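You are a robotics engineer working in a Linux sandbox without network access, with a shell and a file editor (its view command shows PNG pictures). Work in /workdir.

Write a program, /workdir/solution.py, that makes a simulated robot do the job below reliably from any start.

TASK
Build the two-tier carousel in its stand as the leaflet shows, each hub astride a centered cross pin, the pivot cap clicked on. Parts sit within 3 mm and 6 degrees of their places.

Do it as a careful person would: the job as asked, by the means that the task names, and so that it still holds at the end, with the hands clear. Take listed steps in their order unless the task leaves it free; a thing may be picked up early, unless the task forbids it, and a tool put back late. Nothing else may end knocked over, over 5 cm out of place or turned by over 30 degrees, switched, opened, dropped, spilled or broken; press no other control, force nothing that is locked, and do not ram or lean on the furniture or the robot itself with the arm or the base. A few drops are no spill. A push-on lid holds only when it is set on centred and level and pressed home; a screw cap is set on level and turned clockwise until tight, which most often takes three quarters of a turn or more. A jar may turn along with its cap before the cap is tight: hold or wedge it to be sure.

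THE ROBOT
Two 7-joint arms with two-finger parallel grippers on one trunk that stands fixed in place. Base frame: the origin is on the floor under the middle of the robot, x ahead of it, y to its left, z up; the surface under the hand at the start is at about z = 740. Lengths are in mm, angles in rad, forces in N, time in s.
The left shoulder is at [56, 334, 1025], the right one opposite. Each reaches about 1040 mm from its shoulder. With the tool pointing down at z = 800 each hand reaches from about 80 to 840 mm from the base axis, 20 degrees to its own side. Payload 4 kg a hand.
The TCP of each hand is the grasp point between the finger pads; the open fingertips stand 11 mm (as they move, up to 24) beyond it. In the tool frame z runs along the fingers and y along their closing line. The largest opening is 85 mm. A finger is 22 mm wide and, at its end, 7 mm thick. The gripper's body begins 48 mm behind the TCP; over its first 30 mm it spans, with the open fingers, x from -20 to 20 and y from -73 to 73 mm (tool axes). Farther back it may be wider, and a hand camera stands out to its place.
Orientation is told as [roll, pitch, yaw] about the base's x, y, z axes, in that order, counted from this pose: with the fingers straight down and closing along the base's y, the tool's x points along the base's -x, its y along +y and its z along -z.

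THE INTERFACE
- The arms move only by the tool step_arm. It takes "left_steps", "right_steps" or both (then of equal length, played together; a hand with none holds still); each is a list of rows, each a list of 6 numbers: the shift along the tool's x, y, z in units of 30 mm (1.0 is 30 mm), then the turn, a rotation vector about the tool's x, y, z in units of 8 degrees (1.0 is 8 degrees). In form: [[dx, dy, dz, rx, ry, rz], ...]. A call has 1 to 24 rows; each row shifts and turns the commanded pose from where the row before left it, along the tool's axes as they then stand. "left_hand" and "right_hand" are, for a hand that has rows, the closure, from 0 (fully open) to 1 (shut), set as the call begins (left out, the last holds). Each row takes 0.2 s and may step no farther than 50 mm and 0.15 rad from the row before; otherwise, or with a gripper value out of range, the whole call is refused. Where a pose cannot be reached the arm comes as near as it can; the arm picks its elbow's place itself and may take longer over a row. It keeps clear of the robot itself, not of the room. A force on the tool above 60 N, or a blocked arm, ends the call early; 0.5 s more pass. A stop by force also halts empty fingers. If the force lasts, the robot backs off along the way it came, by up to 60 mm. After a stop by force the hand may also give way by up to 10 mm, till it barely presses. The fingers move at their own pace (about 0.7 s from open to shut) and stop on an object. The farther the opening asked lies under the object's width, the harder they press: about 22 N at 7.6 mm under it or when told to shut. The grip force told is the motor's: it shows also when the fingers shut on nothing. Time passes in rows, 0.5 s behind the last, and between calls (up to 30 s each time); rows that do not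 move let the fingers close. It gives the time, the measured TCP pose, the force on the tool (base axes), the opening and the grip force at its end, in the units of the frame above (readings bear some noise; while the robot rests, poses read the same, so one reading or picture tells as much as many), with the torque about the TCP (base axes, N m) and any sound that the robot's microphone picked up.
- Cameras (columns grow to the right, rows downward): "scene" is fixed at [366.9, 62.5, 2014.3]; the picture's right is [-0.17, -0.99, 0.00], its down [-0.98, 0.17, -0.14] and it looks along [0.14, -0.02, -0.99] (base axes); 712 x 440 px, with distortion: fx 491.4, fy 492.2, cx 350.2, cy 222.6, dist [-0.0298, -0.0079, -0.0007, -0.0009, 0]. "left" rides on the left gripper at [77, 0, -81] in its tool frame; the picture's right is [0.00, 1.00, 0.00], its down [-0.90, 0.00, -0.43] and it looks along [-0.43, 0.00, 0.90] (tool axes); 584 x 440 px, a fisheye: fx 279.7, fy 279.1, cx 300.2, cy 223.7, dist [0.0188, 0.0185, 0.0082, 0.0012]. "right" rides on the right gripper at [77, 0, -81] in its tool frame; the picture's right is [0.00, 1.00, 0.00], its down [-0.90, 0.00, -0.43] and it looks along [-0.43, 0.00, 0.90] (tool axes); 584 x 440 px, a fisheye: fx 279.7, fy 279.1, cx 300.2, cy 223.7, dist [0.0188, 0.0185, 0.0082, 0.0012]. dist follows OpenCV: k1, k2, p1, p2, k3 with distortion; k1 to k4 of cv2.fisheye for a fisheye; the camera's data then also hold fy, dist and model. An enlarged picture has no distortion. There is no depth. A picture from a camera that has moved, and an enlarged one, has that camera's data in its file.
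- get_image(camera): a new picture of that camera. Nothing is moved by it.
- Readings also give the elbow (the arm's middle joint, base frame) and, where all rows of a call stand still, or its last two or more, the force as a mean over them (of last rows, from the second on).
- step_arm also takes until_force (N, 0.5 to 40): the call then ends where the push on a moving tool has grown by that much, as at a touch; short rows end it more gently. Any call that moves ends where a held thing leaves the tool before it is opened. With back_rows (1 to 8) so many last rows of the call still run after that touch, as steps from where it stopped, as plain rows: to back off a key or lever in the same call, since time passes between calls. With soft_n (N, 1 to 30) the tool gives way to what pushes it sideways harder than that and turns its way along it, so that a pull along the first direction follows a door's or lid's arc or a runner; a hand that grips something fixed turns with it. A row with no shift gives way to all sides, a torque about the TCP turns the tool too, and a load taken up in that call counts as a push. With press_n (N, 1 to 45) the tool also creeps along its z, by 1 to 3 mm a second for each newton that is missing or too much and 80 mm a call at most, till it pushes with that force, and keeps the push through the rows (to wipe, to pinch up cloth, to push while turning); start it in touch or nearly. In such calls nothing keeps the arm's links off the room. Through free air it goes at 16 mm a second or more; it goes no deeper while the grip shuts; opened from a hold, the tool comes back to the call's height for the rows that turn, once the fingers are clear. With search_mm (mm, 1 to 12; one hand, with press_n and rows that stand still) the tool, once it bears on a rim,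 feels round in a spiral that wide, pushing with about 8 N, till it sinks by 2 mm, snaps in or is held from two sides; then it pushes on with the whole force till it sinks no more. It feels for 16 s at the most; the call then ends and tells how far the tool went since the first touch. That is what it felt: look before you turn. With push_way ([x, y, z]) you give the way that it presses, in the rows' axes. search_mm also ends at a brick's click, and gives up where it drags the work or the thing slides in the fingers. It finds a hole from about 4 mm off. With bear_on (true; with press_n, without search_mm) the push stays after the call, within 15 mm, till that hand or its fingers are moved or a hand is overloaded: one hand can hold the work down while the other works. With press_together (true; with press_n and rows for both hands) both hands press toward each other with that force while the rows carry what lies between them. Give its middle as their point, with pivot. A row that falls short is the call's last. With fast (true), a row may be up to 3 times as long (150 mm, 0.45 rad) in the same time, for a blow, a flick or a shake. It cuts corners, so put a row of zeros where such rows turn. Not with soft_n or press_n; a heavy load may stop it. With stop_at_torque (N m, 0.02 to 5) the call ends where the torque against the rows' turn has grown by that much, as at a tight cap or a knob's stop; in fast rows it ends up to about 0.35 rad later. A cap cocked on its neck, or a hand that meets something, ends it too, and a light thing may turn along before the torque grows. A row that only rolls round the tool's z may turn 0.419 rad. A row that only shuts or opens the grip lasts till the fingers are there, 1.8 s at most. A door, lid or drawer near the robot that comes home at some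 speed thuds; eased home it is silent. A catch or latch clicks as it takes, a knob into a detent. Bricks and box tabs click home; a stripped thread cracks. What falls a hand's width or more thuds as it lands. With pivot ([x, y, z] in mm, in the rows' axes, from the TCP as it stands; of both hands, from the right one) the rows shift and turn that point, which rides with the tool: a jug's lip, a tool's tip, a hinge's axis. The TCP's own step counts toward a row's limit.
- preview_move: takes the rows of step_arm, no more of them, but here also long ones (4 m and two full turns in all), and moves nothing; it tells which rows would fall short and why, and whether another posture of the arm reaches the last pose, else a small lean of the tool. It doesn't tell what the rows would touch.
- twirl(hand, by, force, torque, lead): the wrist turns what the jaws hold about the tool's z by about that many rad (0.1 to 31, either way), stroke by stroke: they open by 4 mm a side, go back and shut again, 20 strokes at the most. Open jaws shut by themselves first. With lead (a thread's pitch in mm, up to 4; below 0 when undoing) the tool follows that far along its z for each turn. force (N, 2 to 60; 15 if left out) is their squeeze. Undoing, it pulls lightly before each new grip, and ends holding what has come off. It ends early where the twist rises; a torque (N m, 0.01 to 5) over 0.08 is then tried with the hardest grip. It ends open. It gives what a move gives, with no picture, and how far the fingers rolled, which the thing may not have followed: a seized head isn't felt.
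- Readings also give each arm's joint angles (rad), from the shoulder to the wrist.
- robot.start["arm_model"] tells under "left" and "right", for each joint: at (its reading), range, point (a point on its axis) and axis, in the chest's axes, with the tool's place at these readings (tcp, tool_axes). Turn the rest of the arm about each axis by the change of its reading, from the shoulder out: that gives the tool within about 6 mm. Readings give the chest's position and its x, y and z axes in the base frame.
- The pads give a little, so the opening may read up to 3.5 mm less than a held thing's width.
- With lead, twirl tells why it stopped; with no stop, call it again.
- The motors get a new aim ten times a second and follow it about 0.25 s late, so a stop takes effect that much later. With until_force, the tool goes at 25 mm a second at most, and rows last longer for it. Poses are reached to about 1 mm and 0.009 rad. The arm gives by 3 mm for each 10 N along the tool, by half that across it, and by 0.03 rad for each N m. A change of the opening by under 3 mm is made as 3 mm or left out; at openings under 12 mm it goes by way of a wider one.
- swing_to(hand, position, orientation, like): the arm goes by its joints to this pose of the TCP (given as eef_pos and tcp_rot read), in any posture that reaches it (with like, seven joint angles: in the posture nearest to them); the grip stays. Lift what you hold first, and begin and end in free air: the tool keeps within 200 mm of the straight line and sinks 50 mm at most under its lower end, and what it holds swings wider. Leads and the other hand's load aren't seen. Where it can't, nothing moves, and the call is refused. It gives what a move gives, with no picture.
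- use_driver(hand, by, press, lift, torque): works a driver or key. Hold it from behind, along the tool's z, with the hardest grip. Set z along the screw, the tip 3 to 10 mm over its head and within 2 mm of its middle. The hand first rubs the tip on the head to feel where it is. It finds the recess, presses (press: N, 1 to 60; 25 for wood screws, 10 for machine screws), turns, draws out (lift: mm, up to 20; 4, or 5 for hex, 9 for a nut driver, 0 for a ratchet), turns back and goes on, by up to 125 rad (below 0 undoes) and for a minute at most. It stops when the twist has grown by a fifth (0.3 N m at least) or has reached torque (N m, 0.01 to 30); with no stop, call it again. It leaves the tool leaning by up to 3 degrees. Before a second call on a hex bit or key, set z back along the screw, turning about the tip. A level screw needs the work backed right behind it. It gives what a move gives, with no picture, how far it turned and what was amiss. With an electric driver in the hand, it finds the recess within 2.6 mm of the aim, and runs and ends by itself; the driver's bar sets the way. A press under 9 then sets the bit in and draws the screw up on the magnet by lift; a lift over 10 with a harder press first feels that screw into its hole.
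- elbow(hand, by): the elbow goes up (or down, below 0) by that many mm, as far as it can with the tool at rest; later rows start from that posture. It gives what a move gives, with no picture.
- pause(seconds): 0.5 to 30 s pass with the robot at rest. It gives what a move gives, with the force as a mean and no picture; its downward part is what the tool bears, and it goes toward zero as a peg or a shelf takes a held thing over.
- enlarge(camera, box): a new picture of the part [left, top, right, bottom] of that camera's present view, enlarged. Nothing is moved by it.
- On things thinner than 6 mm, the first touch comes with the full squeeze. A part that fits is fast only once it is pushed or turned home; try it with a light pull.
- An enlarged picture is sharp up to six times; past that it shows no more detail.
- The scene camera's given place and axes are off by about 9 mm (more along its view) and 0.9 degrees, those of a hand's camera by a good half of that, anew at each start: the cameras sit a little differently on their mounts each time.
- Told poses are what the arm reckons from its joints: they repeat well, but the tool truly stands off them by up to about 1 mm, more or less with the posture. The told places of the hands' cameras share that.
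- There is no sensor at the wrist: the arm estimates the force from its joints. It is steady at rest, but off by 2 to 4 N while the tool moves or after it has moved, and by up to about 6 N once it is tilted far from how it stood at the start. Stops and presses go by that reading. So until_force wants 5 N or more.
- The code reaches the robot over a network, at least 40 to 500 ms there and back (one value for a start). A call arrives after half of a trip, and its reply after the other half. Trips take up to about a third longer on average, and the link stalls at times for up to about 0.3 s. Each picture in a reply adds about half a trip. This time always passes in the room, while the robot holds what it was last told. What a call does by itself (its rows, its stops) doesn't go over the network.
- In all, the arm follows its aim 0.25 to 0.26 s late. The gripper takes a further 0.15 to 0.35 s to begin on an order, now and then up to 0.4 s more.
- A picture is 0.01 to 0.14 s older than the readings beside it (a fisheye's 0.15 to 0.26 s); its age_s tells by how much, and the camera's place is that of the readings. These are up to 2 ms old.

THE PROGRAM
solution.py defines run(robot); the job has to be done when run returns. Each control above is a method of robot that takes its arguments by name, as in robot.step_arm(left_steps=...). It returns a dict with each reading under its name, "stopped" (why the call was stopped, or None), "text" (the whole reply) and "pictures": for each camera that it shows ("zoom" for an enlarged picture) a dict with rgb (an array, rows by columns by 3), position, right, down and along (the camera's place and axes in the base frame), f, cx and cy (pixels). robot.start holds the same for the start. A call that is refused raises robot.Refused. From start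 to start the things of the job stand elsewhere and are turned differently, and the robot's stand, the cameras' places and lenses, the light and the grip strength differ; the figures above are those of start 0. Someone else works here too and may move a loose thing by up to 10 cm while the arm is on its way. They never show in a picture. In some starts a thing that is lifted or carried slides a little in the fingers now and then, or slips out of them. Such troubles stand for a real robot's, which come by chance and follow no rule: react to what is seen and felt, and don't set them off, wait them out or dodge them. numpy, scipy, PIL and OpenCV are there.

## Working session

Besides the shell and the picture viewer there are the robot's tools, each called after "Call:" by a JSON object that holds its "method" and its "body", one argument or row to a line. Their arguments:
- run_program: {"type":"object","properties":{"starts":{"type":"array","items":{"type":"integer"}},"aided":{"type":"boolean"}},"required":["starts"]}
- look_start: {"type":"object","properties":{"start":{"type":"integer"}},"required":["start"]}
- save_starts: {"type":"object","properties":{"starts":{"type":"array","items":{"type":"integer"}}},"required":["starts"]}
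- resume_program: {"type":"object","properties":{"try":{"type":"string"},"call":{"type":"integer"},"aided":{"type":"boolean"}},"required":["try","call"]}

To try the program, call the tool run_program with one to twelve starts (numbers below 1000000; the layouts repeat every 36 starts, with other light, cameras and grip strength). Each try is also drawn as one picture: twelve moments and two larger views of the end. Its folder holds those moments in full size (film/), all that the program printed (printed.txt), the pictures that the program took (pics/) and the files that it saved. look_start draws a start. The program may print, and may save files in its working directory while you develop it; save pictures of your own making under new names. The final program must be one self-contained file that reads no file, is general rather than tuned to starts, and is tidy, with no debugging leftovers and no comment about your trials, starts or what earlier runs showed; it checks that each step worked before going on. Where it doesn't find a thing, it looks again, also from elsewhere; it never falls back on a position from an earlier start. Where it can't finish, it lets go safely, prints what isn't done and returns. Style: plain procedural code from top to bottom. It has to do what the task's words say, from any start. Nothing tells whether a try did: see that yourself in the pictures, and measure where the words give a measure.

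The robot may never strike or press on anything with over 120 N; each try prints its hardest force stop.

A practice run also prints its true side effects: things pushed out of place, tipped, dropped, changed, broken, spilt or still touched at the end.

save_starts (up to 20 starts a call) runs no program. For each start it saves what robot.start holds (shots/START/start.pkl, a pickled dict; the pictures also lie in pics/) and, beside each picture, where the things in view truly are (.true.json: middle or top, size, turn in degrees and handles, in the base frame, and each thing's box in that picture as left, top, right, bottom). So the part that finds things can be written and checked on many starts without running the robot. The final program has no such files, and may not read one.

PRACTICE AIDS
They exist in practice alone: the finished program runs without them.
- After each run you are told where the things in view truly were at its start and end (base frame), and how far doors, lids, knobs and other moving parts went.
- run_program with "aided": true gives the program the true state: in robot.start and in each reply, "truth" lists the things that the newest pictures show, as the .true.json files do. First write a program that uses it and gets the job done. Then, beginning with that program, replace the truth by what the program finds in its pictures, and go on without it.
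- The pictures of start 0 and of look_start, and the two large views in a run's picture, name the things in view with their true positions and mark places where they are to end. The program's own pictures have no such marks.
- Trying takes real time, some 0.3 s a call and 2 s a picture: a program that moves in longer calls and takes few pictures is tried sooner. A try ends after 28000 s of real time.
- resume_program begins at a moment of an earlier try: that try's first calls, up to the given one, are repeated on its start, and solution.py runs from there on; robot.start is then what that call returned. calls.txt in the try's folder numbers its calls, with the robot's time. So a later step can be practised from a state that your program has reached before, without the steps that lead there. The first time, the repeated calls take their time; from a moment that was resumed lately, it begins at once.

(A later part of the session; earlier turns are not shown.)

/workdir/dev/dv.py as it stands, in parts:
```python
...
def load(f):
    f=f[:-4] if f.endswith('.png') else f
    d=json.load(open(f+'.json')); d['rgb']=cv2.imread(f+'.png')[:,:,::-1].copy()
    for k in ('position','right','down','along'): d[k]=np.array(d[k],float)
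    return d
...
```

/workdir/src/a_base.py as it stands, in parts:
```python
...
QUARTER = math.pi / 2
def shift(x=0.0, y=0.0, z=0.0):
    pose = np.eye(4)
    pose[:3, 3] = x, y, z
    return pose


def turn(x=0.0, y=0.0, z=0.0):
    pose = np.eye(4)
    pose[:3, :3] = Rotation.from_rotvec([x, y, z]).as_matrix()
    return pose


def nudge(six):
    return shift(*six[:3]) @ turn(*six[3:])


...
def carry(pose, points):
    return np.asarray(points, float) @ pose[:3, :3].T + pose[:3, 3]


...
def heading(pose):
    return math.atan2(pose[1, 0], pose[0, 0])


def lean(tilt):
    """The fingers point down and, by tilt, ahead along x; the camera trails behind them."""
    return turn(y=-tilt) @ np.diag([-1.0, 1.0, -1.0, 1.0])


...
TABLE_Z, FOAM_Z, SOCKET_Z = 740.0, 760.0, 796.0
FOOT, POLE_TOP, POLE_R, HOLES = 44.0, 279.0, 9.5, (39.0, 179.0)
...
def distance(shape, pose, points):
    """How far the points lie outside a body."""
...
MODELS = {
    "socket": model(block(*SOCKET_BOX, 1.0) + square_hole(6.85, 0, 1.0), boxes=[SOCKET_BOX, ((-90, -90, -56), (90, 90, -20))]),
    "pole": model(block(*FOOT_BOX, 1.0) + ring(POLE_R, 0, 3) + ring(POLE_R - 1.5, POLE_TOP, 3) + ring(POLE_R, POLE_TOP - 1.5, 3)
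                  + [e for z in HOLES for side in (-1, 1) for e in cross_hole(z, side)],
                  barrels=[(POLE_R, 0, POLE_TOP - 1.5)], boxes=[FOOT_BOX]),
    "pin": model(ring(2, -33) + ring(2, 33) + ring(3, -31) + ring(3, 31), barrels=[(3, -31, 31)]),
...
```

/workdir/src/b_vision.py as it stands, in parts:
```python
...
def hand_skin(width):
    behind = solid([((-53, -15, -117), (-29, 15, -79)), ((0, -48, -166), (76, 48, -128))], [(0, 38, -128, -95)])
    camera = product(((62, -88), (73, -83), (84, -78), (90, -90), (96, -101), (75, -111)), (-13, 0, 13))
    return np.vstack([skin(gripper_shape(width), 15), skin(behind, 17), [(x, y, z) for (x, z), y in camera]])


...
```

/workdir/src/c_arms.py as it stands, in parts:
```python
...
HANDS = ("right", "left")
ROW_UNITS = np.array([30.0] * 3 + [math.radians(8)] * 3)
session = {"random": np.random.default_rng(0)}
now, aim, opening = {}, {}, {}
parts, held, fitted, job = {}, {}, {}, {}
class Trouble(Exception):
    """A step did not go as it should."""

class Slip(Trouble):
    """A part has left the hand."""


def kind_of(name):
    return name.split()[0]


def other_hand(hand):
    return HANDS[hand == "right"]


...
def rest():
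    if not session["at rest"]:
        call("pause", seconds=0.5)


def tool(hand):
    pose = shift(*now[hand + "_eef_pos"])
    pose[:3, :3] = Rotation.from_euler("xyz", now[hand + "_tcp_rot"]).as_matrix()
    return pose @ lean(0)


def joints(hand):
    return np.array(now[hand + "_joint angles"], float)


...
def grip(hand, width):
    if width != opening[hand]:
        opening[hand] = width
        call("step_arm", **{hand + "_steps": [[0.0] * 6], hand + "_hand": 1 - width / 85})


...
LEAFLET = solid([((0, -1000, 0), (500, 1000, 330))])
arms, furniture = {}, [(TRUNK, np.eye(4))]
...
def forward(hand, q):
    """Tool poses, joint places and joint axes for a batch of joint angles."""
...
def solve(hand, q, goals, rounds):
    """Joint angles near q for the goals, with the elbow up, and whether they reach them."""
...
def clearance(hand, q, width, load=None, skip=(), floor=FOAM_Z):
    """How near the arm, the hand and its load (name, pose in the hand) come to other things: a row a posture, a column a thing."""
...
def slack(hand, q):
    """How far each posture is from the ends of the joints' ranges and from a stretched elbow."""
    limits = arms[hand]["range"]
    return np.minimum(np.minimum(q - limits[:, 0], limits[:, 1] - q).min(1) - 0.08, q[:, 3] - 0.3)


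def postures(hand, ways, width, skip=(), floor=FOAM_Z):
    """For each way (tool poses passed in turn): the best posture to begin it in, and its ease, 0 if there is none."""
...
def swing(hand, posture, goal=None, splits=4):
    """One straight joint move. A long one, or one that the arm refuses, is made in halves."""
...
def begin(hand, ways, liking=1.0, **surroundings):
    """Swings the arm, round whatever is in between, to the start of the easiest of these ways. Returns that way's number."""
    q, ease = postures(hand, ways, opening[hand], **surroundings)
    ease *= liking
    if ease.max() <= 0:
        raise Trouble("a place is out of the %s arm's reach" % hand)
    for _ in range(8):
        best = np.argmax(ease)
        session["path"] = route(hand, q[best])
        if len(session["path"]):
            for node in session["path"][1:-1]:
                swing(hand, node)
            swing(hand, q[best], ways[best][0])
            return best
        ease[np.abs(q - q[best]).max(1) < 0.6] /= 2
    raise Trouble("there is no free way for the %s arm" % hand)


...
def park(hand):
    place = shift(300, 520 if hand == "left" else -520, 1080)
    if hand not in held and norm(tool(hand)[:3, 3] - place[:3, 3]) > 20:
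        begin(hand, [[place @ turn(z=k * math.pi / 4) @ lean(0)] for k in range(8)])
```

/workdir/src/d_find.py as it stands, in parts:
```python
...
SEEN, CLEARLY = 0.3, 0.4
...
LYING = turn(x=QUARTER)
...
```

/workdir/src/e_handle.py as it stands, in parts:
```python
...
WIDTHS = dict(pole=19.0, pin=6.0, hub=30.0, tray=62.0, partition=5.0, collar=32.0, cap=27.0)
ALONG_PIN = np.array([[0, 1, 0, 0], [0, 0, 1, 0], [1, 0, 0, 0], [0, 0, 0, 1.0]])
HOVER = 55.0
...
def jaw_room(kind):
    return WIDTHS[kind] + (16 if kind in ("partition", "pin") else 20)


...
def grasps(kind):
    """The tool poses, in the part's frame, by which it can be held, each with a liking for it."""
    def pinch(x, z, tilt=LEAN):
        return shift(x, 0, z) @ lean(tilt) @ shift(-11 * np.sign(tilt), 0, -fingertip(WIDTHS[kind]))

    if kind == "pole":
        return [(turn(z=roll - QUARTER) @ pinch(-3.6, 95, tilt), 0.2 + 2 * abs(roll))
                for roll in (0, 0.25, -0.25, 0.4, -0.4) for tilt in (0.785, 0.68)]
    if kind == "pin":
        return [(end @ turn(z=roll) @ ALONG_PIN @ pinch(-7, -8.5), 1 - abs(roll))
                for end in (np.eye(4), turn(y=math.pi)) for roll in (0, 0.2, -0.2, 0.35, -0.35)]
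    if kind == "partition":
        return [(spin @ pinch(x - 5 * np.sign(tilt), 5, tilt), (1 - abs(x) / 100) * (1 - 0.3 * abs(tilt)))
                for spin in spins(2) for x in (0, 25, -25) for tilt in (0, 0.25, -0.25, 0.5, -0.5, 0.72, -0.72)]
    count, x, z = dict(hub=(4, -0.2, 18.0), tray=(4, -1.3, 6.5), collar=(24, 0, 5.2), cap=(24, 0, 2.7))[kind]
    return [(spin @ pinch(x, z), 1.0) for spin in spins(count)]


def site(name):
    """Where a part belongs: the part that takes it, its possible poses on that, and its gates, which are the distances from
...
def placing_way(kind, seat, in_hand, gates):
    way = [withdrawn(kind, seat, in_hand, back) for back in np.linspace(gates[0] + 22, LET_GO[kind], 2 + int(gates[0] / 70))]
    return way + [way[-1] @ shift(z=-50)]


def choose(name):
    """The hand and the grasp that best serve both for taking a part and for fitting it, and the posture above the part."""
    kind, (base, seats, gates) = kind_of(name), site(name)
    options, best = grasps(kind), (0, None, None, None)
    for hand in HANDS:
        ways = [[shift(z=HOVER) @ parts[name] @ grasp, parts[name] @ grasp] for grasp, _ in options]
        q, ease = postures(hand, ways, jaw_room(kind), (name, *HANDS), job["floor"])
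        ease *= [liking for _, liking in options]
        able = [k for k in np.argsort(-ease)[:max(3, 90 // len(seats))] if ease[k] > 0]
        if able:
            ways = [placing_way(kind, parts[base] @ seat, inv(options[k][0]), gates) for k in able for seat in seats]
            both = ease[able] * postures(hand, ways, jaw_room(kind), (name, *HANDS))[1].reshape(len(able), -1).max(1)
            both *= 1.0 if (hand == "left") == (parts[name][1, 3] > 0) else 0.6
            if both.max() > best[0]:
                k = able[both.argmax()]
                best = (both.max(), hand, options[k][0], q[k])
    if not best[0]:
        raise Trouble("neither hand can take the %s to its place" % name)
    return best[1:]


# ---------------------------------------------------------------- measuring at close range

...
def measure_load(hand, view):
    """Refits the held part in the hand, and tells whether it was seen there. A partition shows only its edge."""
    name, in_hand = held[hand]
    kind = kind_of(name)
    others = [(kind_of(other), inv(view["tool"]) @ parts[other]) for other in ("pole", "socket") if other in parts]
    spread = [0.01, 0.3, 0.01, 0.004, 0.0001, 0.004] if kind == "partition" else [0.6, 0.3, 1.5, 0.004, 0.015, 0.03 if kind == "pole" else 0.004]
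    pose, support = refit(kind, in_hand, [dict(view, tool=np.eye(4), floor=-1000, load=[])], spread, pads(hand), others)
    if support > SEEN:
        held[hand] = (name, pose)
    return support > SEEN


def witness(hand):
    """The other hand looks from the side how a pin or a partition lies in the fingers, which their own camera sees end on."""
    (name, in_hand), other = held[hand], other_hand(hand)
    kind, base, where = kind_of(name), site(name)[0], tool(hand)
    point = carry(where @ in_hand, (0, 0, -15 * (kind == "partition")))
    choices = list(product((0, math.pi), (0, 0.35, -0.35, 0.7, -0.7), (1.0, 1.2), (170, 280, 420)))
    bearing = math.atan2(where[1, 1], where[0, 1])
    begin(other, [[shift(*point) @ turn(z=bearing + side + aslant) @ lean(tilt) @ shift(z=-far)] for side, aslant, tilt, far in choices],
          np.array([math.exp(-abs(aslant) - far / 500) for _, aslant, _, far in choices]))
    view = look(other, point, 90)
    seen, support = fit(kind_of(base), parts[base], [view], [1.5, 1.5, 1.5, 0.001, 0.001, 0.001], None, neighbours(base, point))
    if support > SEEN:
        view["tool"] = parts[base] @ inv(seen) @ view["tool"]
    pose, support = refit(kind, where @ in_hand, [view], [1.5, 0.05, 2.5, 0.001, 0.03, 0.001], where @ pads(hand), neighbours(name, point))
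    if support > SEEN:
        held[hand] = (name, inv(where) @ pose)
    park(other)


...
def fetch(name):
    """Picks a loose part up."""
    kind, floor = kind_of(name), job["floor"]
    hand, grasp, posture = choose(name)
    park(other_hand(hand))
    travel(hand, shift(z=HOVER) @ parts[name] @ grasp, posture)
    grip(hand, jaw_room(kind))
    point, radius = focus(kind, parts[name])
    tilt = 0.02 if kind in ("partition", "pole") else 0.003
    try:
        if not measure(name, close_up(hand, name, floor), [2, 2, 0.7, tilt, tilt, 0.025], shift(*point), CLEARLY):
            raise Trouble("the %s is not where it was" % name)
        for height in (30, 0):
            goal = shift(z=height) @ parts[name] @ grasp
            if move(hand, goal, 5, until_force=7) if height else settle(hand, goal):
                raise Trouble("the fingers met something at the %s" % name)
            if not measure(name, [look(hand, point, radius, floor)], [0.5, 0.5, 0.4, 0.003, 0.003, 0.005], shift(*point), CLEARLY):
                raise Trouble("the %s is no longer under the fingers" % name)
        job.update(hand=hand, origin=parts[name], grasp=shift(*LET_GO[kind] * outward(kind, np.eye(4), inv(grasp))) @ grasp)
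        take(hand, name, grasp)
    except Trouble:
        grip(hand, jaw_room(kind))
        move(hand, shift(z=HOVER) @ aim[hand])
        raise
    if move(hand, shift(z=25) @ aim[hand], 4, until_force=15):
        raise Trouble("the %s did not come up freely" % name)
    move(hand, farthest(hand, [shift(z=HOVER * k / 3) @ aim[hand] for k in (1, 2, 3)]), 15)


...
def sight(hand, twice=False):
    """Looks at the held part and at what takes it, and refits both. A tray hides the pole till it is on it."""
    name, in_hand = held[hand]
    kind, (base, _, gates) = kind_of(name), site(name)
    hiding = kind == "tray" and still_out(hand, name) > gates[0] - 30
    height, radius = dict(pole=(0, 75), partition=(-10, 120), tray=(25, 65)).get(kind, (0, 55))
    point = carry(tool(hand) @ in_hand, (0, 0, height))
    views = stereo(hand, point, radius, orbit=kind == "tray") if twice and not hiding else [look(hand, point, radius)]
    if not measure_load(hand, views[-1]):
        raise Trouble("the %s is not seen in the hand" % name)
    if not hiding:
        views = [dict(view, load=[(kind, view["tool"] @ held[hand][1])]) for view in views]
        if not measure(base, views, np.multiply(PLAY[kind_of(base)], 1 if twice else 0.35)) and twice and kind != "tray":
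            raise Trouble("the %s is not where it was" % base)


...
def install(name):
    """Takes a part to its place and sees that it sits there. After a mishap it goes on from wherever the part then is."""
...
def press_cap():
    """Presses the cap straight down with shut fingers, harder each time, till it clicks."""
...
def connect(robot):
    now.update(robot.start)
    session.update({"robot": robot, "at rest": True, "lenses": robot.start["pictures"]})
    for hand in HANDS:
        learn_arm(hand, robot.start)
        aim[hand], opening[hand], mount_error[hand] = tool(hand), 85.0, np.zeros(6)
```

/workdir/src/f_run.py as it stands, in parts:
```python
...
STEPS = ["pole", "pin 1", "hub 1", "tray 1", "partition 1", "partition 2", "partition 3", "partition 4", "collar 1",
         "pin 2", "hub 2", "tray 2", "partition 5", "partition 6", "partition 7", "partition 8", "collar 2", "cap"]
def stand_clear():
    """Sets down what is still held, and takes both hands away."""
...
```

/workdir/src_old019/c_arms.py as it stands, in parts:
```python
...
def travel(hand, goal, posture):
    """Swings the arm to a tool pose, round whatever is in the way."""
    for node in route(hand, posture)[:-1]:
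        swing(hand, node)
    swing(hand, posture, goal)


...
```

```bash
cd /workdir && python3 - <<'EOF'
import json,glob
for n in range(20):
    things=json.load(open(f'/workdir/shots/{n}/pics/000_scene.true.json'))['things']
    out=[]
    seen={}
    for x in things:
        k=x['name']; seen[k]=seen.get(k,0)+1
        if 'partition' in k and seen[k] not in (1,): continue
        p=x['centre']
        out.append(f"{k.split()[-1][:3]} {p[0]:.0f},{p[1]:.0f},{x['yaw']:.0f}")
    print(n,len(things),' | '.join(out))
EOF
```

```text
0 16 sta 530,46,164 | pol 823,-237,3 | pin 723,-421,-87 | hub 731,-125,-87 | tra 481,442,-121 | par 765,486,0 | col 740,-271,-87 | pin 763,-418,-87 | hub 736,-197,-87 | tra 481,-360,20
1 16 sta 489,-49,60 | pol 777,-365,0 | pin 669,-543,-90 | hub 692,-248,-90 | tra 420,308,-146 | par 714,335,1 | col 693,-395,-90 | pin 709,-543,-90 | hub 692,-321,-90 | tra 430,-444,125
2 16 sta 364,-95,-41 | pol 671,-375,-5 | pin 545,-542,-95 | hub 597,-250,-95 | tra 335,274,125 | par 615,336,0 | col 584,-397,-95 | pin 585,-546,-95 | hub 590,-323,-95 | tra 340,-408,-91
3 16 sta 470,-72,-153 | pol 836,-303,-1 | pin 722,-478,-91 | hub 754,-184,-91 | tra 489,381,-100 | par 765,386,0 | col 751,-331,-91 | pin 762,-479,-91 | hub 752,-257,-91 | tra 496,-409,27
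4 16 sta 505,-86,102 | pol 827,-340,3 | pin 726,-523,-87 | hub 737,-227,-87 | tra 495,320,-174 | par 765,386,0 | col 744,-374,-87 | pin 766,-521,-87 | hub 740,-300,-87 | tra 493,-420,160
5 16 sta 424,64,91 | pol 775,-262,0 | pin 665,-440,-90 | hub 690,-145,-90 | tra 404,404,-37 | par 715,436,0 | col 690,-292,-90 | pin 705,-440,-90 | hub 690,-218,-90 | tra 414,-407,-109
6 16 sta 517,8,121 | pol 842,-210,0 | pin 733,-388,-90 | hub 757,-93,-90 | tra 510,456,79 | par 775,484,0 | col 757,-240,-90 | pin 773,-388,-90 | hub 757,-166,-90 | tra 504,-367,172
7 16 sta 414,-157,81 | pol 780,-404,-2 | pin 664,-577,-92 | hub 700,-283,-92 | tra 439,162,165 | par 733,285,-5 | col 694,-430,-92 | pin 704,-579,-92 | hub 697,-356,-92 | tra 462,-492,-101
8 16 sta 333,-160,5 | pol 657,-441,-2 | pin 541,-615,-92 | hub 576,-321,-92 | tra 342,200,-170 | par 621,286,-2 | col 571,-468,-92 | pin 581,-616,-92 | hub 573,-394,-92 | tra 354,-420,87
9 16 sta 344,-154,-124 | pol 671,-442,0 | pin 560,-620,-90 | hub 586,-325,-90 | tra 366,251,176 | par 625,283,-3 | col 586,-472,-90 | pin 600,-620,-90 | hub 586,-398,-90 | tra 325,-563,156
10 16 sta 508,-75,68 | pol 825,-312,0 | pin 715,-490,-90 | hub 740,-195,-90 | tra 491,281,0 | par 784,382,-5 | col 740,-342,-90 | pin 755,-490,-90 | hub 740,-268,-90 | tra 494,-466,68
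11 16 sta 477,-11,-19 | pol 788,-320,-2 | pin 673,-494,-92 | hub 706,-200,-92 | tra 415,324,-160 | par 747,383,-7 | col 702,-347,-92 | pin 713,-495,-92 | hub 704,-273,-92 | tra 444,-404,-159
12 16 sta 455,-25,-17 | pol 778,-200,1 | pin 671,-379,-89 | hub 692,-84,-89 | tra 418,483,63 | par 716,483,0 | col 694,-231,-89 | pin 711,-379,-89 | hub 693,-157,-89 | tra 440,-350,149
13 16 sta 489,-69,82 | pol 805,-275,6 | pin 715,-463,-84 | hub 708,-167,-84 | tra 489,298,116 | par 765,436,0 | col 724,-314,-84 | pin 755,-459,-84 | hub 716,-240,-84 | tra 471,-363,5
14 16 sta 456,81,6 | pol 776,-173,2 | pin 672,-354,-88 | hub 686,-58,-88 | tra 428,427,136 | par 715,486,0 | col 692,-205,-88 | pin 712,-352,-88 | hub 689,-131,-88 | tra 403,-275,-32
15 16 sta 399,4,38 | pol 728,-212,4 | pin 631,-396,-86 | hub 635,-100,-86 | tra 398,340,-84 | par 642,433,4 | col 645,-247,-86 | pin 670,-394,-86 | hub 640,-173,-86 | tra 402,-356,-173
16 16 sta 444,59,177 | pol 831,-222,-4 | pin 708,-391,-94 | hub 755,-99,-94 | tra 528,425,-85 | par 769,436,0 | col 744,-245,-94 | pin 748,-394,-94 | hub 749,-172,-94 | tra 493,-306,-166
17 16 sta 332,-29,-1 | pol 723,-307,-4 | pin 602,-477,-94 | hub 645,-184,-94 | tra 387,334,-63 | par 665,336,0 | col 636,-331,-94 | pin 642,-480,-94 | hub 641,-257,-94 | tra 401,-427,-174
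18 16 sta 383,-147,180 | pol 770,-436,0 | pin 659,-614,-90 | hub 685,-319,-90 | tra 431,172,159 | par 715,286,0 | col 685,-466,-90 | pin 699,-614,-90 | hub 685,-392,-90 | tra 462,-453,-83
19 16 sta 366,7,-10 | pol 676,-178,3 | pin 576,-361,-87 | hub 585,-66,-87 | tra 345,350,-176 | par 615,486,0 | col 593,-212,-87 | pin 616,-359,-87 | hub 589,-138,-87 | tra 361,-378,170
```

```bash
cd /workdir && python3 - <<'EOF'
s=open('src/e_handle.py').read()
# fetch through begin
s=s.replace('''    hand, grasp, posture = choose(name)
    park(other_hand(hand))
    travel(hand, shift(z=HOVER) @ parts[name] @ grasp, posture)
    grip(hand, jaw_room(kind))
''','''    hand, options, liking = choose(name)
    park(other_hand(hand))
    grip(hand, jaw_room(kind))
    grasp = options[begin(hand, [taking_way(name, grasp) for grasp in options], liking, skip=[name], floor=floor)]
''')
a=s.index('def choose(name):'); b=s.index('# ---------------------------------------------------------------- measuring at close range')
new='''def taking_way(name, grasp):
    return [shift(z=HOVER) @ parts[name] @ grasp, parts[name] @ grasp]


def choose(name):
    """The hand that best serves both for taking a part and for fitting it, its grasps, and how well each of them serves."""
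    kind, (base, seats, gates) = kind_of(name), site(name)
    options, liking = map(np.array, zip(*grasps(kind)))
    best = (0, None, None, None)
    for hand in HANDS:
        taking = postures(hand, [taking_way(name, grasp) for grasp in options], jaw_room(kind), (name, *HANDS), job["floor"])[1]
        able = [k for k in np.argsort(-taking * liking)[:max(3, 170 // len(seats))] if taking[k] > 0]
        if able:
            ways = [placing_way(kind, parts[base] @ seat, inv(options[k]), gates) for k in able for seat in seats]
            placing = liking[able] * postures(hand, ways, jaw_room(kind), (name, *HANDS))[1].reshape(len(able), -1).max(1)
            merit = np.max(taking[able] * placing) * (1.0 if (hand == "left") == (parts[name][1, 3] > 0) else 0.6)
            best = max(best, (merit, hand, options[able], placing), key=lambda choice: choice[0])
    if not best[0]:
        raise Trouble("neither hand can take the %s to its place" % name)
    return best[1:]


'''
s=s[:a]+new+s[b:]
s=s.replace('''    if support > SEEN:
        held[hand] = (name, inv(where) @ pose)
    park(other)
''','''    if support > SEEN:
        held[hand] = (name, inv(where) @ pose)
    for posture in session["path"][-2::-1]:
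        swing(other, posture)
''')
s=s.replace('''    begin(other, [[shift(*point) @ turn(z=bearing + side + aslant) @ lean(tilt) @ shift(z=-far)] for side, aslant, tilt, far in choices],
          np.array([math.exp(-abs(aslant) - far / 500) for _, aslant, _, far in choices]))
''','''    try:
        begin(other, [[shift(*point) @ turn(z=bearing + side + aslant) @ lean(tilt) @ shift(z=-far)] for side, aslant, tilt, far in choices],
              np.array([math.exp(-abs(aslant) - far / 500) for _, aslant, _, far in choices]))
    except NoWay:
        return
''')
s=s.replace('''    if not measure_load(hand, views[-1]):
        raise''','''    if not measure_load(hand, views[-1]) and kind != "partition":
        raise''')
open('src/e_handle.py','w').write(s)
s=open('src/c_arms.py').read()
s=s.replace('''class Slip(Trouble):''','''class NoWay(Trouble):
    """An arm cannot get to a place."""


class Slip(Trouble):''')
s=s.replace('raise Trouble("a place is out of the','raise NoWay("a place is out of the').replace('raise Trouble("there is no free way','raise NoWay("there is no free way')
open('src/c_arms.py','w').write(s)
EOF
cat > dev/sim.py <<'EOF'
"""Kinematic stand-in for the robot: sim.py N... (0..19 true layouts, >=100 synthetic)"""
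exec(open('/workdir/dev/env.py').read())
def layout(n):
    r=np.random.default_rng(n); U=r.uniform
    if n<100:
        th=json.load(open(f'/workdir/shots/{n}/pics/000_scene.true.json'))['things']
        g=lambda k:[(*t['centre'][:2],math.radians(t['yaw'])) for t in th if k in t['name']]
        stand,kit,par,trays=g('stand')[0],g('pole')[0],g('partition')[0],g('carousel tray')
    else:
        X,Y=50*r.choice([0,1,2,3,3,0]),50*r.choice([0,1,2,3,4,0,4])
        par=(615+X+U(0,20),286+Y,U(-.12,.07)); stand=(364+X+U(-85,20),-110+Y+U(-55,75),U(0,7))
        stand=(max(stand[0],320),*stand[1:])
        kit=(665+X+U(-10,30),-410+Y+U(-45,35),U(-.1,.1))
        trays=[(345+X+U(-30,35),max(205+Y+U(-45,85),stand[1]+300),U(0,7)),(340+X+U(-25,30),min(-490+Y+U(-75,75),stand[1]-260),U(0,7))]
    P=lambda p,z=0: shift(p[0],p[1],z)@turn(z=p[2])
    K=P(kit); out={'tray 1':P(trays[0],740),'tray 2':P(trays[1],740),'socket':P(stand,796),'pole':K@shift(0,117.5,781.5)@LYING}
    for i in range(8): out[f'partition {i+1}']=P(par,771)@shift(y=-36*i)
    for nm,x,y in [('hub 1',-85,117),('hub 2',-85,44),('collar 1',-85,-30),('collar 2',-85,-103),('cap',-5,-200)]: out[nm]=K@shift(x,y,760)
    for nm,x in [('pin 1',-110),('pin 2',-70)]: out[nm]=K@shift(x,-178,775)@LYING
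    return out,par,kit
class Sim:
    class Refused(Exception): pass
    def __init__(s,n):
        s.start=pickle.load(open(f'/workdir/shots/{n%20}/start.pkl','rb')); s.q={h:np.array(s.start[h+'_joint angles']) for h in HANDS}; s.w={h:85 for h in HANDS}; s.t=0; s.notes=[]
    def out(s,stopped=None,text=''):
        d=dict(stopped=stopped,text=text,time=s.t)
        for h in HANDS:
            T=forward(h,s.q[h])[0][0]; d[h+'_eef_pos']=T[:3,3]; d[h+'_tcp_rot']=Rotation.from_matrix((T@lean(0))[:3,:3]).as_euler('xyz'); d[h+'_joint angles']=s.q[h]; d[h+'_width']=s.w[h]
        return d
    def pause(s,seconds): s.t+=seconds; return s.out()
    def swing_to(s,hand,position,orientation,like):
        s.t+=1+np.abs(s.q[hand]-like).max()/0.4; T=shift(*position); T[:3,:3]=Rotation.from_euler('xyz',orientation).as_matrix()
        s.q[hand]=solve(hand,np.array([like]),(T@lean(0))[None],6)[0][0]; return s.out()
    def step_arm(s,**a):
        h='left' if 'left_steps' in a else 'right'; text='snap' if 'press_n' in a else ''
        if h+'_hand' in a:
            s.w[h]=85*(1-a[h+'_hand'])
            if sys._getframe(3).f_code.co_name=='take': s.w[h]=WIDTHS[kind_of(sys._getframe(3).f_locals['name'])]
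        T=aim[h]; rows=a[h+'_steps']; s.t+=0.7+0.2*len(rows)
        if np.abs(rows).max()>0:
            qs=[]
            for r in rows:
                T=T@nudge(np.array(r)*ROW_UNITS); q,ok=solve(h,s.q[h][None],T[None],5)
                if not ok[0] or slack(h,q)[0]<-0.08 and (q[0,3]<0.08 or q[0,3]>0.3):
                    s.notes.append(f"{CUR[0]}: OUT OF REACH in {sys._getframe(3).f_code.co_name} q{q[0]}"); return s.out(None,'out of reach')
                s.q[h]=q[0]; qs.append(q[0])
            skip=[CUR[0]] if h not in held else []
            room=clearance(h,np.array(qs),opening[h],None,skip,TABLE_Z).min(0); names=['floor','trunk','leaflet']+[p for p in parts if p not in skip]+['other']
            if room.min()<0.5: s.notes.append(f"{CUR[0]}: TOUCH {names[room.argmin()]} {room.min():.1f} in {sys._getframe(3).f_code.co_name}")
        return s.out(None,text)
CUR=['']
def look(hand,point,radius,floor=0.0): rest(); return dict(tool=tool(hand),hand=hand)
def measure(*a,**k): return True
def measure_load(*a,**k): return True
def fit(kind,guess,*a,**k): return guess,1.0
def refind_stand(): pass
def refind(name): return job['floor']
_begin=begin; EASE={}
def begin(hand,ways,liking=1.0,**k):
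    b=_begin(hand,ways,liking,**k); f=sys._getframe(1).f_code.co_name
    if f in('fetch','present'): EASE.setdefault(CUR[0],[]).append((hand[0],float(slack(hand,joints(hand)[None])[0])))
    return b
def simulate(n,steps=None):
    for d in (parts,held,fitted,job,EASE): d.clear()
    robot=Sim(n); connect(robot); now.update(robot.out()); P,par,kit=layout(n); parts.update(P)
    for h in HANDS: aim[h]=tool(h)
    furniture[1:]=[(LEAFLET,shift(kit[0]-40+85,0,TABLE_Z)@turn(y=0.47))]
    t=time.time(); errs=[]
    def print_(x): errs.append(f"{CUR[0]}: {x}")
    globals()['print']=print_
    try:
        for name in STEPS:
            CUR[0]=name; install(name)
        CUR[0]='press'; press_cap(); stand_clear(); res='ok'
    except Trouble as e: res='FAILED '+str(e)
    del globals()['print']
    print(n,res,f"t{robot.t:.0f} cpu{time.time()-t:.0f}",''.join(v[0][0] for v in EASE.values()),f"stand {P['socket'][:2,3].round()} {math.degrees(heading(P['socket']))%90:.0f} par {par[0]:.0f},{par[1]:.0f} kit {kit[0]:.0f},{kit[1]:.0f},{math.degrees(kit[2]):.0f}")
    for e in dict.fromkeys(errs+robot.notes): print('    ',e)
    sys.stdout.flush()
if __name__=='__main__':
    for n in sys.argv[1:]: simulate(int(n))
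EOF
export OMP_NUM_THREADS=1 OPENBLAS_NUM_THREADS=1; (timeout 550 python3 dev/sim.py 4 0 2 6 8 > /tmp/a.txt 2>&1 &) ; timeout 550 python3 dev/sim.py 10 1 3 5 7 2>&1 | tail -40; sleep 20; cat /tmp/a.txt
```

```text
10 FAILED the partition 1 could not be fitted t250 cpu16 rrrl stand [508. -75.] 68 par 784,382 kit 825,-312,0
     partition 1: Trouble: neither hand can take the partition 1 to its place.
1 ok t1005 cpu42 rrrlllllrrrrllllrr stand [489. -49.] 60 par 714,335 kit 777,-365,0
3 ok t985 cpu38 rrrlllllrrrrllllrr stand [470. -72.] 27 par 765,386 kit 836,-303,-1
5 ok t1010 cpu59 rrrlllllrrrrllllrr stand [424.  64.] 1 par 715,436 kit 775,-262,0
7 ok t975 cpu43 rrrlllllrrrrllllrr stand [ 414. -157.] 81 par 733,285 kit 780,-404,-2
4 FAILED the pole could not be fitted t0 cpu0  stand [505. -86.] 12 par 765,386 kit 827,-340,3
     pole: Trouble: neither hand can take the pole to its place.
0 ok t1000 cpu39 rrrlllllrrrrllllrr stand [530.  46.] 74 par 765,486 kit 823,-237,3
2 ok t979 cpu53 rrrlllllrrrrllllrr stand [364. -95.] 49 par 615,336 kit 671,-375,-5
6 ok t1010 cpu60 rrrlllllrrrrllllrr stand [517.   8.] 31 par 775,484 kit 842,-210,0
8 ok t986 cpu55 rrrlllllrrrrllllrr stand [ 333. -160.] 5 par 621,286 kit 657,-441,-2
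```

```bash
cd /workdir && python3 - <<'EOF'
s=open('src/e_handle.py').read()
s=s.replace('''        return [(turn(z=roll - QUARTER) @ pinch(-3.6, 95, tilt), 0.2 + 2 * abs(roll))
                for roll in (0, 0.25, -0.25, 0.4, -0.4) for tilt in (0.785, 0.68)]''','''        return [(turn(z=roll - QUARTER) @ pinch(-3.6, z, tilt), (1 - 2 * abs(abs(roll) - 0.4)) * (z / 95) ** 2)
                for roll in (0, 0.25, -0.25, 0.4, -0.4, 0.55, -0.55) for z, tilt in ((95, 0.785), (95, 0.68), (80, 0.9), (68, 1.0))]''')
s=s.replace('''(1 - abs(x) / 100) * (1 - 0.3 * abs(tilt)))
                for spin in spins(2) for x in (0, 25, -25) for tilt in (0, 0.25, -0.25, 0.5, -0.5, 0.72, -0.72)]''','''(1 - (x / 48) ** 2) * (1 - 0.3 * abs(tilt)))
                for spin in spins(2) for x in (0, 25, -25, 38, -38) for tilt in (0, 0.12, -0.12, 0.25, -0.25, 0.5, -0.5, 0.72, -0.72)]''')
s=s.replace('''    if not best[0]:
        raise Trouble("neither hand can take the %s to its place" % name)
    return best[1:]
''','''    return best
''')
s=s.replace('''    """The hand that best serves both for taking a part and for fitting it, its grasps, and how well each of them serves."""''','''    """How well the better hand serves both for taking a part and for fitting it; that hand, its grasps, and a liking for each."""''')
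s=s.replace('''    hand, options, liking = choose(name)
''','''    merit, hand, options, liking = choose(name)
    twin = [other for other in parts if kind_of(other) == kind and other not in fitted][-1]
    if not merit and twin != name:
        parts[name], parts[twin] = parts[twin], parts[name]
        merit, hand, options, liking = choose(name)
    if not merit:
        raise NoWay("neither hand can take the %s to its place" % name)
''')
open('src/e_handle.py','w').write(s)
s=open('dev/sim.py').read()
s=s.replace("def simulate(","""_choose=choose; MERIT=[]
def choose(name):
    r=_choose(name); MERIT.append(r[0]); return r
def simulate(""").replace("for d in (parts,held,fitted,job,EASE)","for d in (parts,held,fitted,job,EASE,MERIT)")
s=s.replace("    for e in dict.fromkeys(errs","    print('     merit',' '.join('%.0f'%(100*m) for m in MERIT))\n    for e in dict.fromkeys(errs")
open('dev/sim.py','w').write(s)
EOF
export OMP_NUM_THREADS=1 OPENBLAS_NUM_THREADS=1; (timeout 570 python3 dev/sim.py 4 9 11 12 13 14 15 > /tmp/a.txt 2>&1 &) ; timeout 570 python3 dev/sim.py 10 16 17 18 19 100 101 2>&1 | tail -40; sleep 20; cat /tmp/a.txt
```

```text
10 ok t996 cpu62 rrrlllllrrrrllllrr stand [508. -75.] 68 par 784,382 kit 825,-312,0
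     merit 18 20 31 31 6 44 36 10 27 16 44 44 39 41 38 55 27 22
     partition 1: TOUCH pole 0.5 in misfit
16 ok t992 cpu46 rrrlllllrrrrllllrr stand [444.  59.] 87 par 769,436 kit 831,-222,-4
     merit 18 20 36 31 32 31 17 21 26 12 59 40 41 51 47 66 27 22
17 ok t967 cpu63 rrllllllrrrrllllrr stand [332. -29.] 89 par 665,336 kit 723,-307,-4
     merit 17 21 13 27 46 39 49 42 25 15 40 32 45 52 50 73 28 22
18 ok t975 cpu66 rrrlllllrrrrllllrr stand [ 383. -147.] 0 par 715,286 kit 770,-436,0
     merit 21 14 27 30 35 33 42 38 28 11 50 44 45 52 44 70 28 21
19 ok t979 cpu109 rrrlllllrrrrllllrr stand [366.   7.] 80 par 615,486 kit 676,-178,3
     merit 17 21 26 24 46 42 45 43 31 23 45 34 49 55 51 69 30 22
100 ok t1030 cpu55 rrrlllllrrrrllllrr stand [434. -38.] 59 par 777,286 kit 837,-382,2
     merit 8 12 17 25 33 31 8 24 32 10 36 34 44 49 47 49 30 22
101 ok t983 cpu59 rrrrllllrrrrllllrr stand [391.  73.] 10 par 672,486 kit 740,-226,5
     merit 21 18 35 20 39 42 42 43 25 19 61 42 50 55 49 76 27 22
4 ok t970 cpu57 rrrlllllrrrrllllrr stand [505. -86.] 12 par 765,386 kit 827,-340,3
     merit 19 13 29 29 39 9 36 14 28 11 50 34 43 41 37 68 32 22
9 ok t989 cpu78 rrrlllllrrrrllllrr stand [ 344. -154.] 56 par 625,283 kit 671,-442,0
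     merit 16 15 23 27 44 42 39 42 25 8 46 37 41 54 46 54 32 22
11 ok t993 cpu49 rrrlllllrrrrllllrr stand [477. -11.] 71 par 747,383 kit 788,-320,-2
     merit 17 19 40 25 31 34 40 34 29 21 55 42 49 51 47 67 31 22
12 ok t1000 cpu91 rrrlllllrrrrllllrr stand [455. -25.] 73 par 716,483 kit 778,-200,1
     merit 19 22 27 25 36 33 42 37 29 20 43 42 41 49 48 69 31 22
13 ok t982 cpu72 rrrlllllrrrrllllrr stand [489. -69.] 82 par 765,436 kit 805,-275,6
     merit 19 18 34 29 9 41 33 16 26 18 39 44 45 53 45 61 27 22
14 ok t994 cpu69 rrrlllllrrrrllllrr stand [456.  81.] 6 par 715,486 kit 776,-173,2
     merit 22 22 36 28 37 35 42 37 25 18 60 42 45 52 49 72 26 22
15 ok t987 cpu62 rlrlllllrrrrllllrr stand [399.   4.] 38 par 642,433 kit 728,-212,4
     merit 25 3 42 29 22 36 48 41 28 6 40 41 47 52 48 75 32 22
     pin 2: TOUCH trunk -0.9 in misfit
     pin 2: TOUCH trunk -0.9 in stereo
     pin 2: TOUCH trunk -0.9 in close_up
```

```bash
cd /workdir && python3 - <<'EOF'
s=open('dev/sim.py').read()
s=s.replace("            if room.min()<0.5:","""            fn=sys._getframe(3).f_code.co_name; hs=hand_skin(opening[h]); hs=hs[hs[:,2]<-45]; cl=np.concatenate([carry(t,hs) for t in forward(h,np.array(qs))[0]])
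            for p,pose in parts.items():
                d=distance(MODELS[kind_of(p)],pose,cl).min()
                if d<12: key=(kind_of(CUR[0]),kind_of(p)); BODY[key]=min(BODY.get(key,(99,)),(round(d),fn))
            if room.min()<0.5:""")
s=s.replace("CUR=['']","CUR=['']; BODY={}").replace("EASE,MERIT)","EASE,MERIT,BODY)")
s=s.replace("    for e in dict.fromkeys(errs","    print('     body',' '.join(f'{a[:4]}/{b[:4]}:{d}({f})' for (a,b),(d,f) in BODY.items()))\n    for e in dict.fromkeys(errs")
open('dev/sim.py','w').write(s)
EOF
export OMP_NUM_THREADS=1 OPENBLAS_NUM_THREADS=1; (timeout 570 python3 dev/sim.py 102 103 104 105 106 107 108 > /tmp/a.txt 2>&1 &) ; timeout 570 python3 dev/sim.py 10 109 110 111 112 113 114 2>&1 | tail -60; sleep 20; cat /tmp/a.txt
```

```text
10 ok t996 cpu48 rrrlllllrrrrllllrr stand [508. -75.] 68 par 784,382 kit 825,-312,0
     merit 18 20 31 31 6 44 36 10 27 16 44 44 39 41 38 55 27 22
     body hub/pole:11(enter) tray/tray:8(settle) tray/pole:9(enter) part/pole:9(enter) coll/pole:11(feed)
     partition 1: TOUCH pole 0.5 in misfit
109 ok t1003 cpu39 rrrlllllrrrrllllrr stand [464.  63.] 78 par 782,436 kit 811,-265,0
     merit 19 19 39 29 14 20 38 24 27 22 58 42 34 49 41 69 28 22
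     body pole/coll:8(settle) hub/pole:11(enter) tray/tray:8(settle) tray/pole:9(enter) part/pole:9(enter) coll/pole:11(feed)
110 ok t986 cpu46 rrrlllllrrrrllllrr stand [482.  66.] 81 par 775,486 kit 808,-199,-5
     merit 25 21 40 31 44 32 27 14 26 21 54 43 37 50 47 66 27 22
     body hub/pole:11(enter) tray/tray:8(settle) tray/pole:9(enter) part/pole:9(enter) coll/pole:11(feed)
111 ok t998 cpu52 rrrlllllrrrrllllrr stand [448. -15.] 44 par 718,336 kit 787,-328,-3
     merit 15 3 30 23 42 35 40 32 32 7 36 37 42 49 45 73 30 22
     body hub/pole:11(enter) tray/tray:8(settle) tray/pole:9(enter) coll/pole:11(feed)
112 ok t992 cpu61 rrrrllllrrrrllllrr stand [ 331. -155.] 19 par 682,286 kit 738,-434,-2
     merit 17 13 34 13 27 42 47 40 20 0 50 40 36 39 46 68 29 21
     body hub/pole:11(enter) tray/tray:8(settle) tray/pole:9(enter) coll/pole:11(feed)
113 ok t979 cpu62 rrrrllllrrrrllllrr stand [ 393. -105.] 41 par 668,286 kit 725,-441,-5
     merit 25 1 33 20 41 41 40 33 28 1 40 39 33 38 45 77 33 22
     body hub/pole:11(enter) tray/tray:8(settle) tray/pole:9(enter) coll/pole:11(feed)
114 ok t988 cpu71 rrllllllrrrrllllrr stand [353. -86.] 79 par 618,286 kit 672,-414,4
     merit 16 20 30 34 47 39 47 40 26 18 26 29 46 56 51 68 28 22
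     body pole/pole:9(settle) pole/coll:12(settle) hub/pole:11(enter) tray/tray:8(settle) tray/pole:9(enter) coll/pole:11(feed)
102 ok t991 cpu57 rrrlllllrrrrllllrr stand [410. -26.] 6 par 727,336 kit 791,-360,6
     merit 19 17 44 28 39 37 32 39 27 16 50 37 48 54 47 66 27 22
     body hub/pole:11(enter) tray/tray:8(settle) tray/pole:9(enter) coll/pole:11(feed)
103 ok t1006 cpu53 rrllllllrrrrllllrr stand [519.  46.] 42 par 769,386 kit 817,-302,2
     merit 22 11 15 36 32 31 27 17 29 16 24 18 47 47 44 52 32 22
     body hub/pole:11(enter) tray/tray:8(settle) tray/pole:9(enter) coll/pole:11(feed)
104 ok t999 cpu44 rrrlllllrrrrllllrr stand [ 442. -116.] 32 par 779,286 kit 834,-422,2
     merit 8 1 8 21 34 23 5 38 28 1 26 36 46 45 22 51 32 22
     body hub/pole:11(enter) tray/tray:8(settle) tray/pole:9(enter) coll/pole:11(feed)
     partition 3: TOUCH pole 0.5 in misfit
105 ok t978 cpu49 rrrrllllrrrrllllrr stand [382.  87.] 83 par 685,486 kit 740,-212,1
     merit 26 19 41 20 43 43 45 37 30 22 52 42 49 53 50 74 29 22
     body hub/pole:11(enter) tray/tray:8(settle) tray/pole:9(enter) coll/pole:11(feed)
106 ok t1024 cpu51 rrrlllllrrrrllllrr stand [478. 160.] 56 par 766,486 kit 818,-240,-2
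     merit 20 18 16 24 20 31 38 41 29 14 35 26 40 51 45 70 31 22
     body pole/coll:8(settle) hub/pole:11(enter) tray/tray:8(settle) tray/pole:9(enter) coll/pole:11(feed)
107 ok t984 cpu69 rrrlllllrrrrllllrr stand [356.  99.] 31 par 625,486 kit 672,-176,-4
     merit 21 13 37 19 47 43 47 26 27 18 56 41 43 52 50 75 31 22
     body hub/pole:11(enter) tray/tray:8(settle) tray/pole:9(enter) coll/pole:11(feed)
     pin 1: TOUCH trunk -2.3 in misfit
     pin 1: TOUCH trunk -2.3 in stereo
     pin 1: TOUCH trunk -2.3 in close_up
     pin 2: TOUCH trunk -2.3 in misfit
     pin 2: TOUCH trunk -2.3 in stereo
     pin 2: TOUCH trunk -2.3 in close_up
108 FAILED the pin 2 could not be fitted t490 cpu41 rrrlllllr stand [ 320. -134.] 30 par 628,286 kit 674,-383,-1
     merit 23 12 42 17 40 33 48 42 22 0 0 0 0 0 0 0 0 0 0 0 0
     body hub/pole:11(enter) tray/tray:8(settle) tray/pole:9(enter) coll/pole:11(feed)
     pin 2: Trouble: neither hand can take the pin 2 to its place.
```

```bash
cd /workdir && cat > dev/t_pin.py <<'EOF'
__name__='x'
exec(open('/workdir/dev/sim.py').read())
for n in (108,111,112,113,104,15,107,9):
    for d in (parts,held,fitted,job): d.clear()
    robot=Sim(n); connect(robot); now.update(robot.out()); P,par,kit=layout(n); parts.update(P); job['floor']=760
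    furniture[1:]=[(LEAFLET,shift(kit[0]-40+85,0,TABLE_Z)@turn(y=0.47))]
    opts,lik=map(np.array,zip(*grasps('pin')))
    print(n,'stand',P['socket'][:2,3].round(),'take',[(h[0],nm,(100*postures(h,[taking_way(nm,g) for g in opts],22,(nm,*HANDS))[1].max()).round()) for h in HANDS for nm in ('pin 1','pin 2')])
    for k in range(4):
        parts['pole']=P['socket']@turn(z=k*QUARTER); out=[]
        for nm,hole in zip(('pin 1','pin 2'),HOLES):
            for h in HANDS:
                rolls=(-1.3,-1,-0.7,-0.35,0,0.35,0.7,1,1.3)
                seats=[parts['pole']@shift(z=hole)@turn(x=r)@inv(ALONG_PIN) for r in rolls]
                e=postures(h,[placing_way('pin',s,inv(opts[0]),[42.5]) for s in seats],22,(nm,*HANDS))[1]
                out.append(nm[-1]+h[0]+' '+''.join(str(min(9,int(10*x+0.9))) for x in e))
        w=placing_way('pin',seats[4],inv(opts[0]),[42.5])[0][:2,3]-P['socket'][:2,3]
        print('   from',round(math.degrees(math.atan2(w[1],w[0]))),out)
EOF
python3 dev/t_pin.py
```

```text
108 stand [ 320. -134.] take [('r', 'pin 1', np.float64(46.0)), ('r', 'pin 2', np.float64(46.0)), ('l', 'pin 1', np.float64(0.0)), ('l', 'pin 2', np.float64(0.0))]
   from -150 ['1r 000000000', '1l 000000000', '2r 000000000', '2l 000000000']
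   from -60 ['1r 000254310', '1l 000000000', '2r 001353100', '2l 000000000']
   from 30 ['1r 012232100', '1l 000254433', '2r 000000000', '2l 000044433']
   from 120 ['1r 002454000', '1l 221001000', '2r 000244000', '2l 222222000']
111 stand [448. -15.] take [('r', 'pin 1', np.float64(40.0)), ('r', 'pin 2', np.float64(39.0)), ('l', 'pin 1', np.float64(0.0)), ('l', 'pin 2', np.float64(0.0))]
   from -136 ['1r 110000123', '1l 223453000', '2r 111112223', '2l 233451000']
   from -46 ['1r 333452000', '1l 000000000', '2r 334440000', '2l 000000000']
   from 44 ['1r 000000000', '1l 000144433', '2r 000000000', '2l 000034333']
   from 134 ['1r 000354422', '1l 321100010', '2r 000144432', '2l 222221111']
112 stand [ 331. -155.] take [('r', 'pin 1', np.float64(39.0)), ('r', 'pin 2', np.float64(39.0)), ('l', 'pin 1', np.float64(0.0)), ('l', 'pin 2', np.float64(0.0))]
   from 19 ['1r 112332000', '1l 000044433', '2r 000000000', '2l 000014333']
   from 109 ['1r 001454300', '1l 333210100', '2r 000244300', '2l 333332100']
   from -161 ['1r 000000000', '1l 000000000', '2r 000000000', '2l 000030000']
   from -71 ['1r 000144420', '1l 000000000', '2r 001354210', '2l 000000000']
113 stand [ 393. -105.] take [('r', 'pin 1', np.float64(47.0)), ('r', 'pin 2', np.float64(48.0)), ('l', 'pin 1', np.float64(0.0)), ('l', 'pin 2', np.float64(0.0))]
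   from -139 ['1r 000000012', '1l 003040000', '2r 000000111', '2l 003430000']
   from -49 ['1r 333454100', '1l 000000000', '2r 234441000', '2l 000000000']
   from 41 ['1r 000000000', '1l 000244433', '2r 000000000', '2l 000044333']
   from 131 ['1r 002554100', '1l 221111200', '2r 000354200', '2l 222223300']
104 stand [ 442. -116.] take [('r', 'pin 1', np.float64(48.0)), ('r', 'pin 2', np.float64(34.0)), ('l', 'pin 1', np.float64(0.0)), ('l', 'pin 2', np.float64(0.0))]
   from 122 ['1r 001454211', '1l 333321122', '2r 000254321', '2l 333443222']
   from -148 ['1r 100000012', '1l 333452000', '2r 000000111', '2l 234450000']
   from -58 ['1r 334453000', '1l 000000000', '2r 234441000', '2l 000000000']
   from 32 ['1r 000000000', '1l 000034434', '2r 000000000', '2l 000004333']
15 stand [399.   4.] take [('r', 'pin 1', np.float64(47.0)), ('r', 'pin 2', np.float64(47.0)), ('l', 'pin 1', np.float64(19.0)), ('l', 'pin 2', np.float64(5.0))]
   from -142 ['1r 001000001', '1l 003444100', '2r 002110000', '2l 003442000']
   from -52 ['1r 223454100', '1l 000000000', '2r 124442000', '2l 000000000']
   from 38 ['1r 000000000', '1l 000254333', '2r 000000000', '2l 000044333']
   from 128 ['1r 000354300', '1l 321000000', '2r 000044300', '2l 322110000']
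107 stand [356.  99.] take [('r', 'pin 1', np.float64(46.0)), ('r', 'pin 2', np.float64(46.0)), ('l', 'pin 1', np.float64(48.0)), ('l', 'pin 2', np.float64(34.0))]
   from -149 ['1r 000310000', '1l 000144321', '2r 000431000', '2l 000354200']
   from -59 ['1r 001454200', '1l 122220000', '2r 002444100', '2l 010000000']
   from 31 ['1r 000000000', '1l 000354333', '2r 000000000', '2l 000034433']
   from 121 ['1r 000020000', '1l 431000000', '2r 000002000', '2l 332100000']
9 stand [ 344. -154.] take [('r', 'pin 1', np.float64(46.0)), ('r', 'pin 2', np.float64(46.0)), ('l', 'pin 1', np.float64(0.0)), ('l', 'pin 2', np.float64(0.0))]
   from 56 ['1r 000133322', '1l 002444210', '2r 000001111', '2l 000444310']
   from 146 ['1r 134430000', '1l 000134000', '2r 112442000', '2l 001255000']
   from -124 ['1r 000000123', '1l 000000000', '2r 000001223', '2l 000100000']
   from -34 ['1r 434453100', '1l 000000000', '2r 334431000', '2l 000000000']
```

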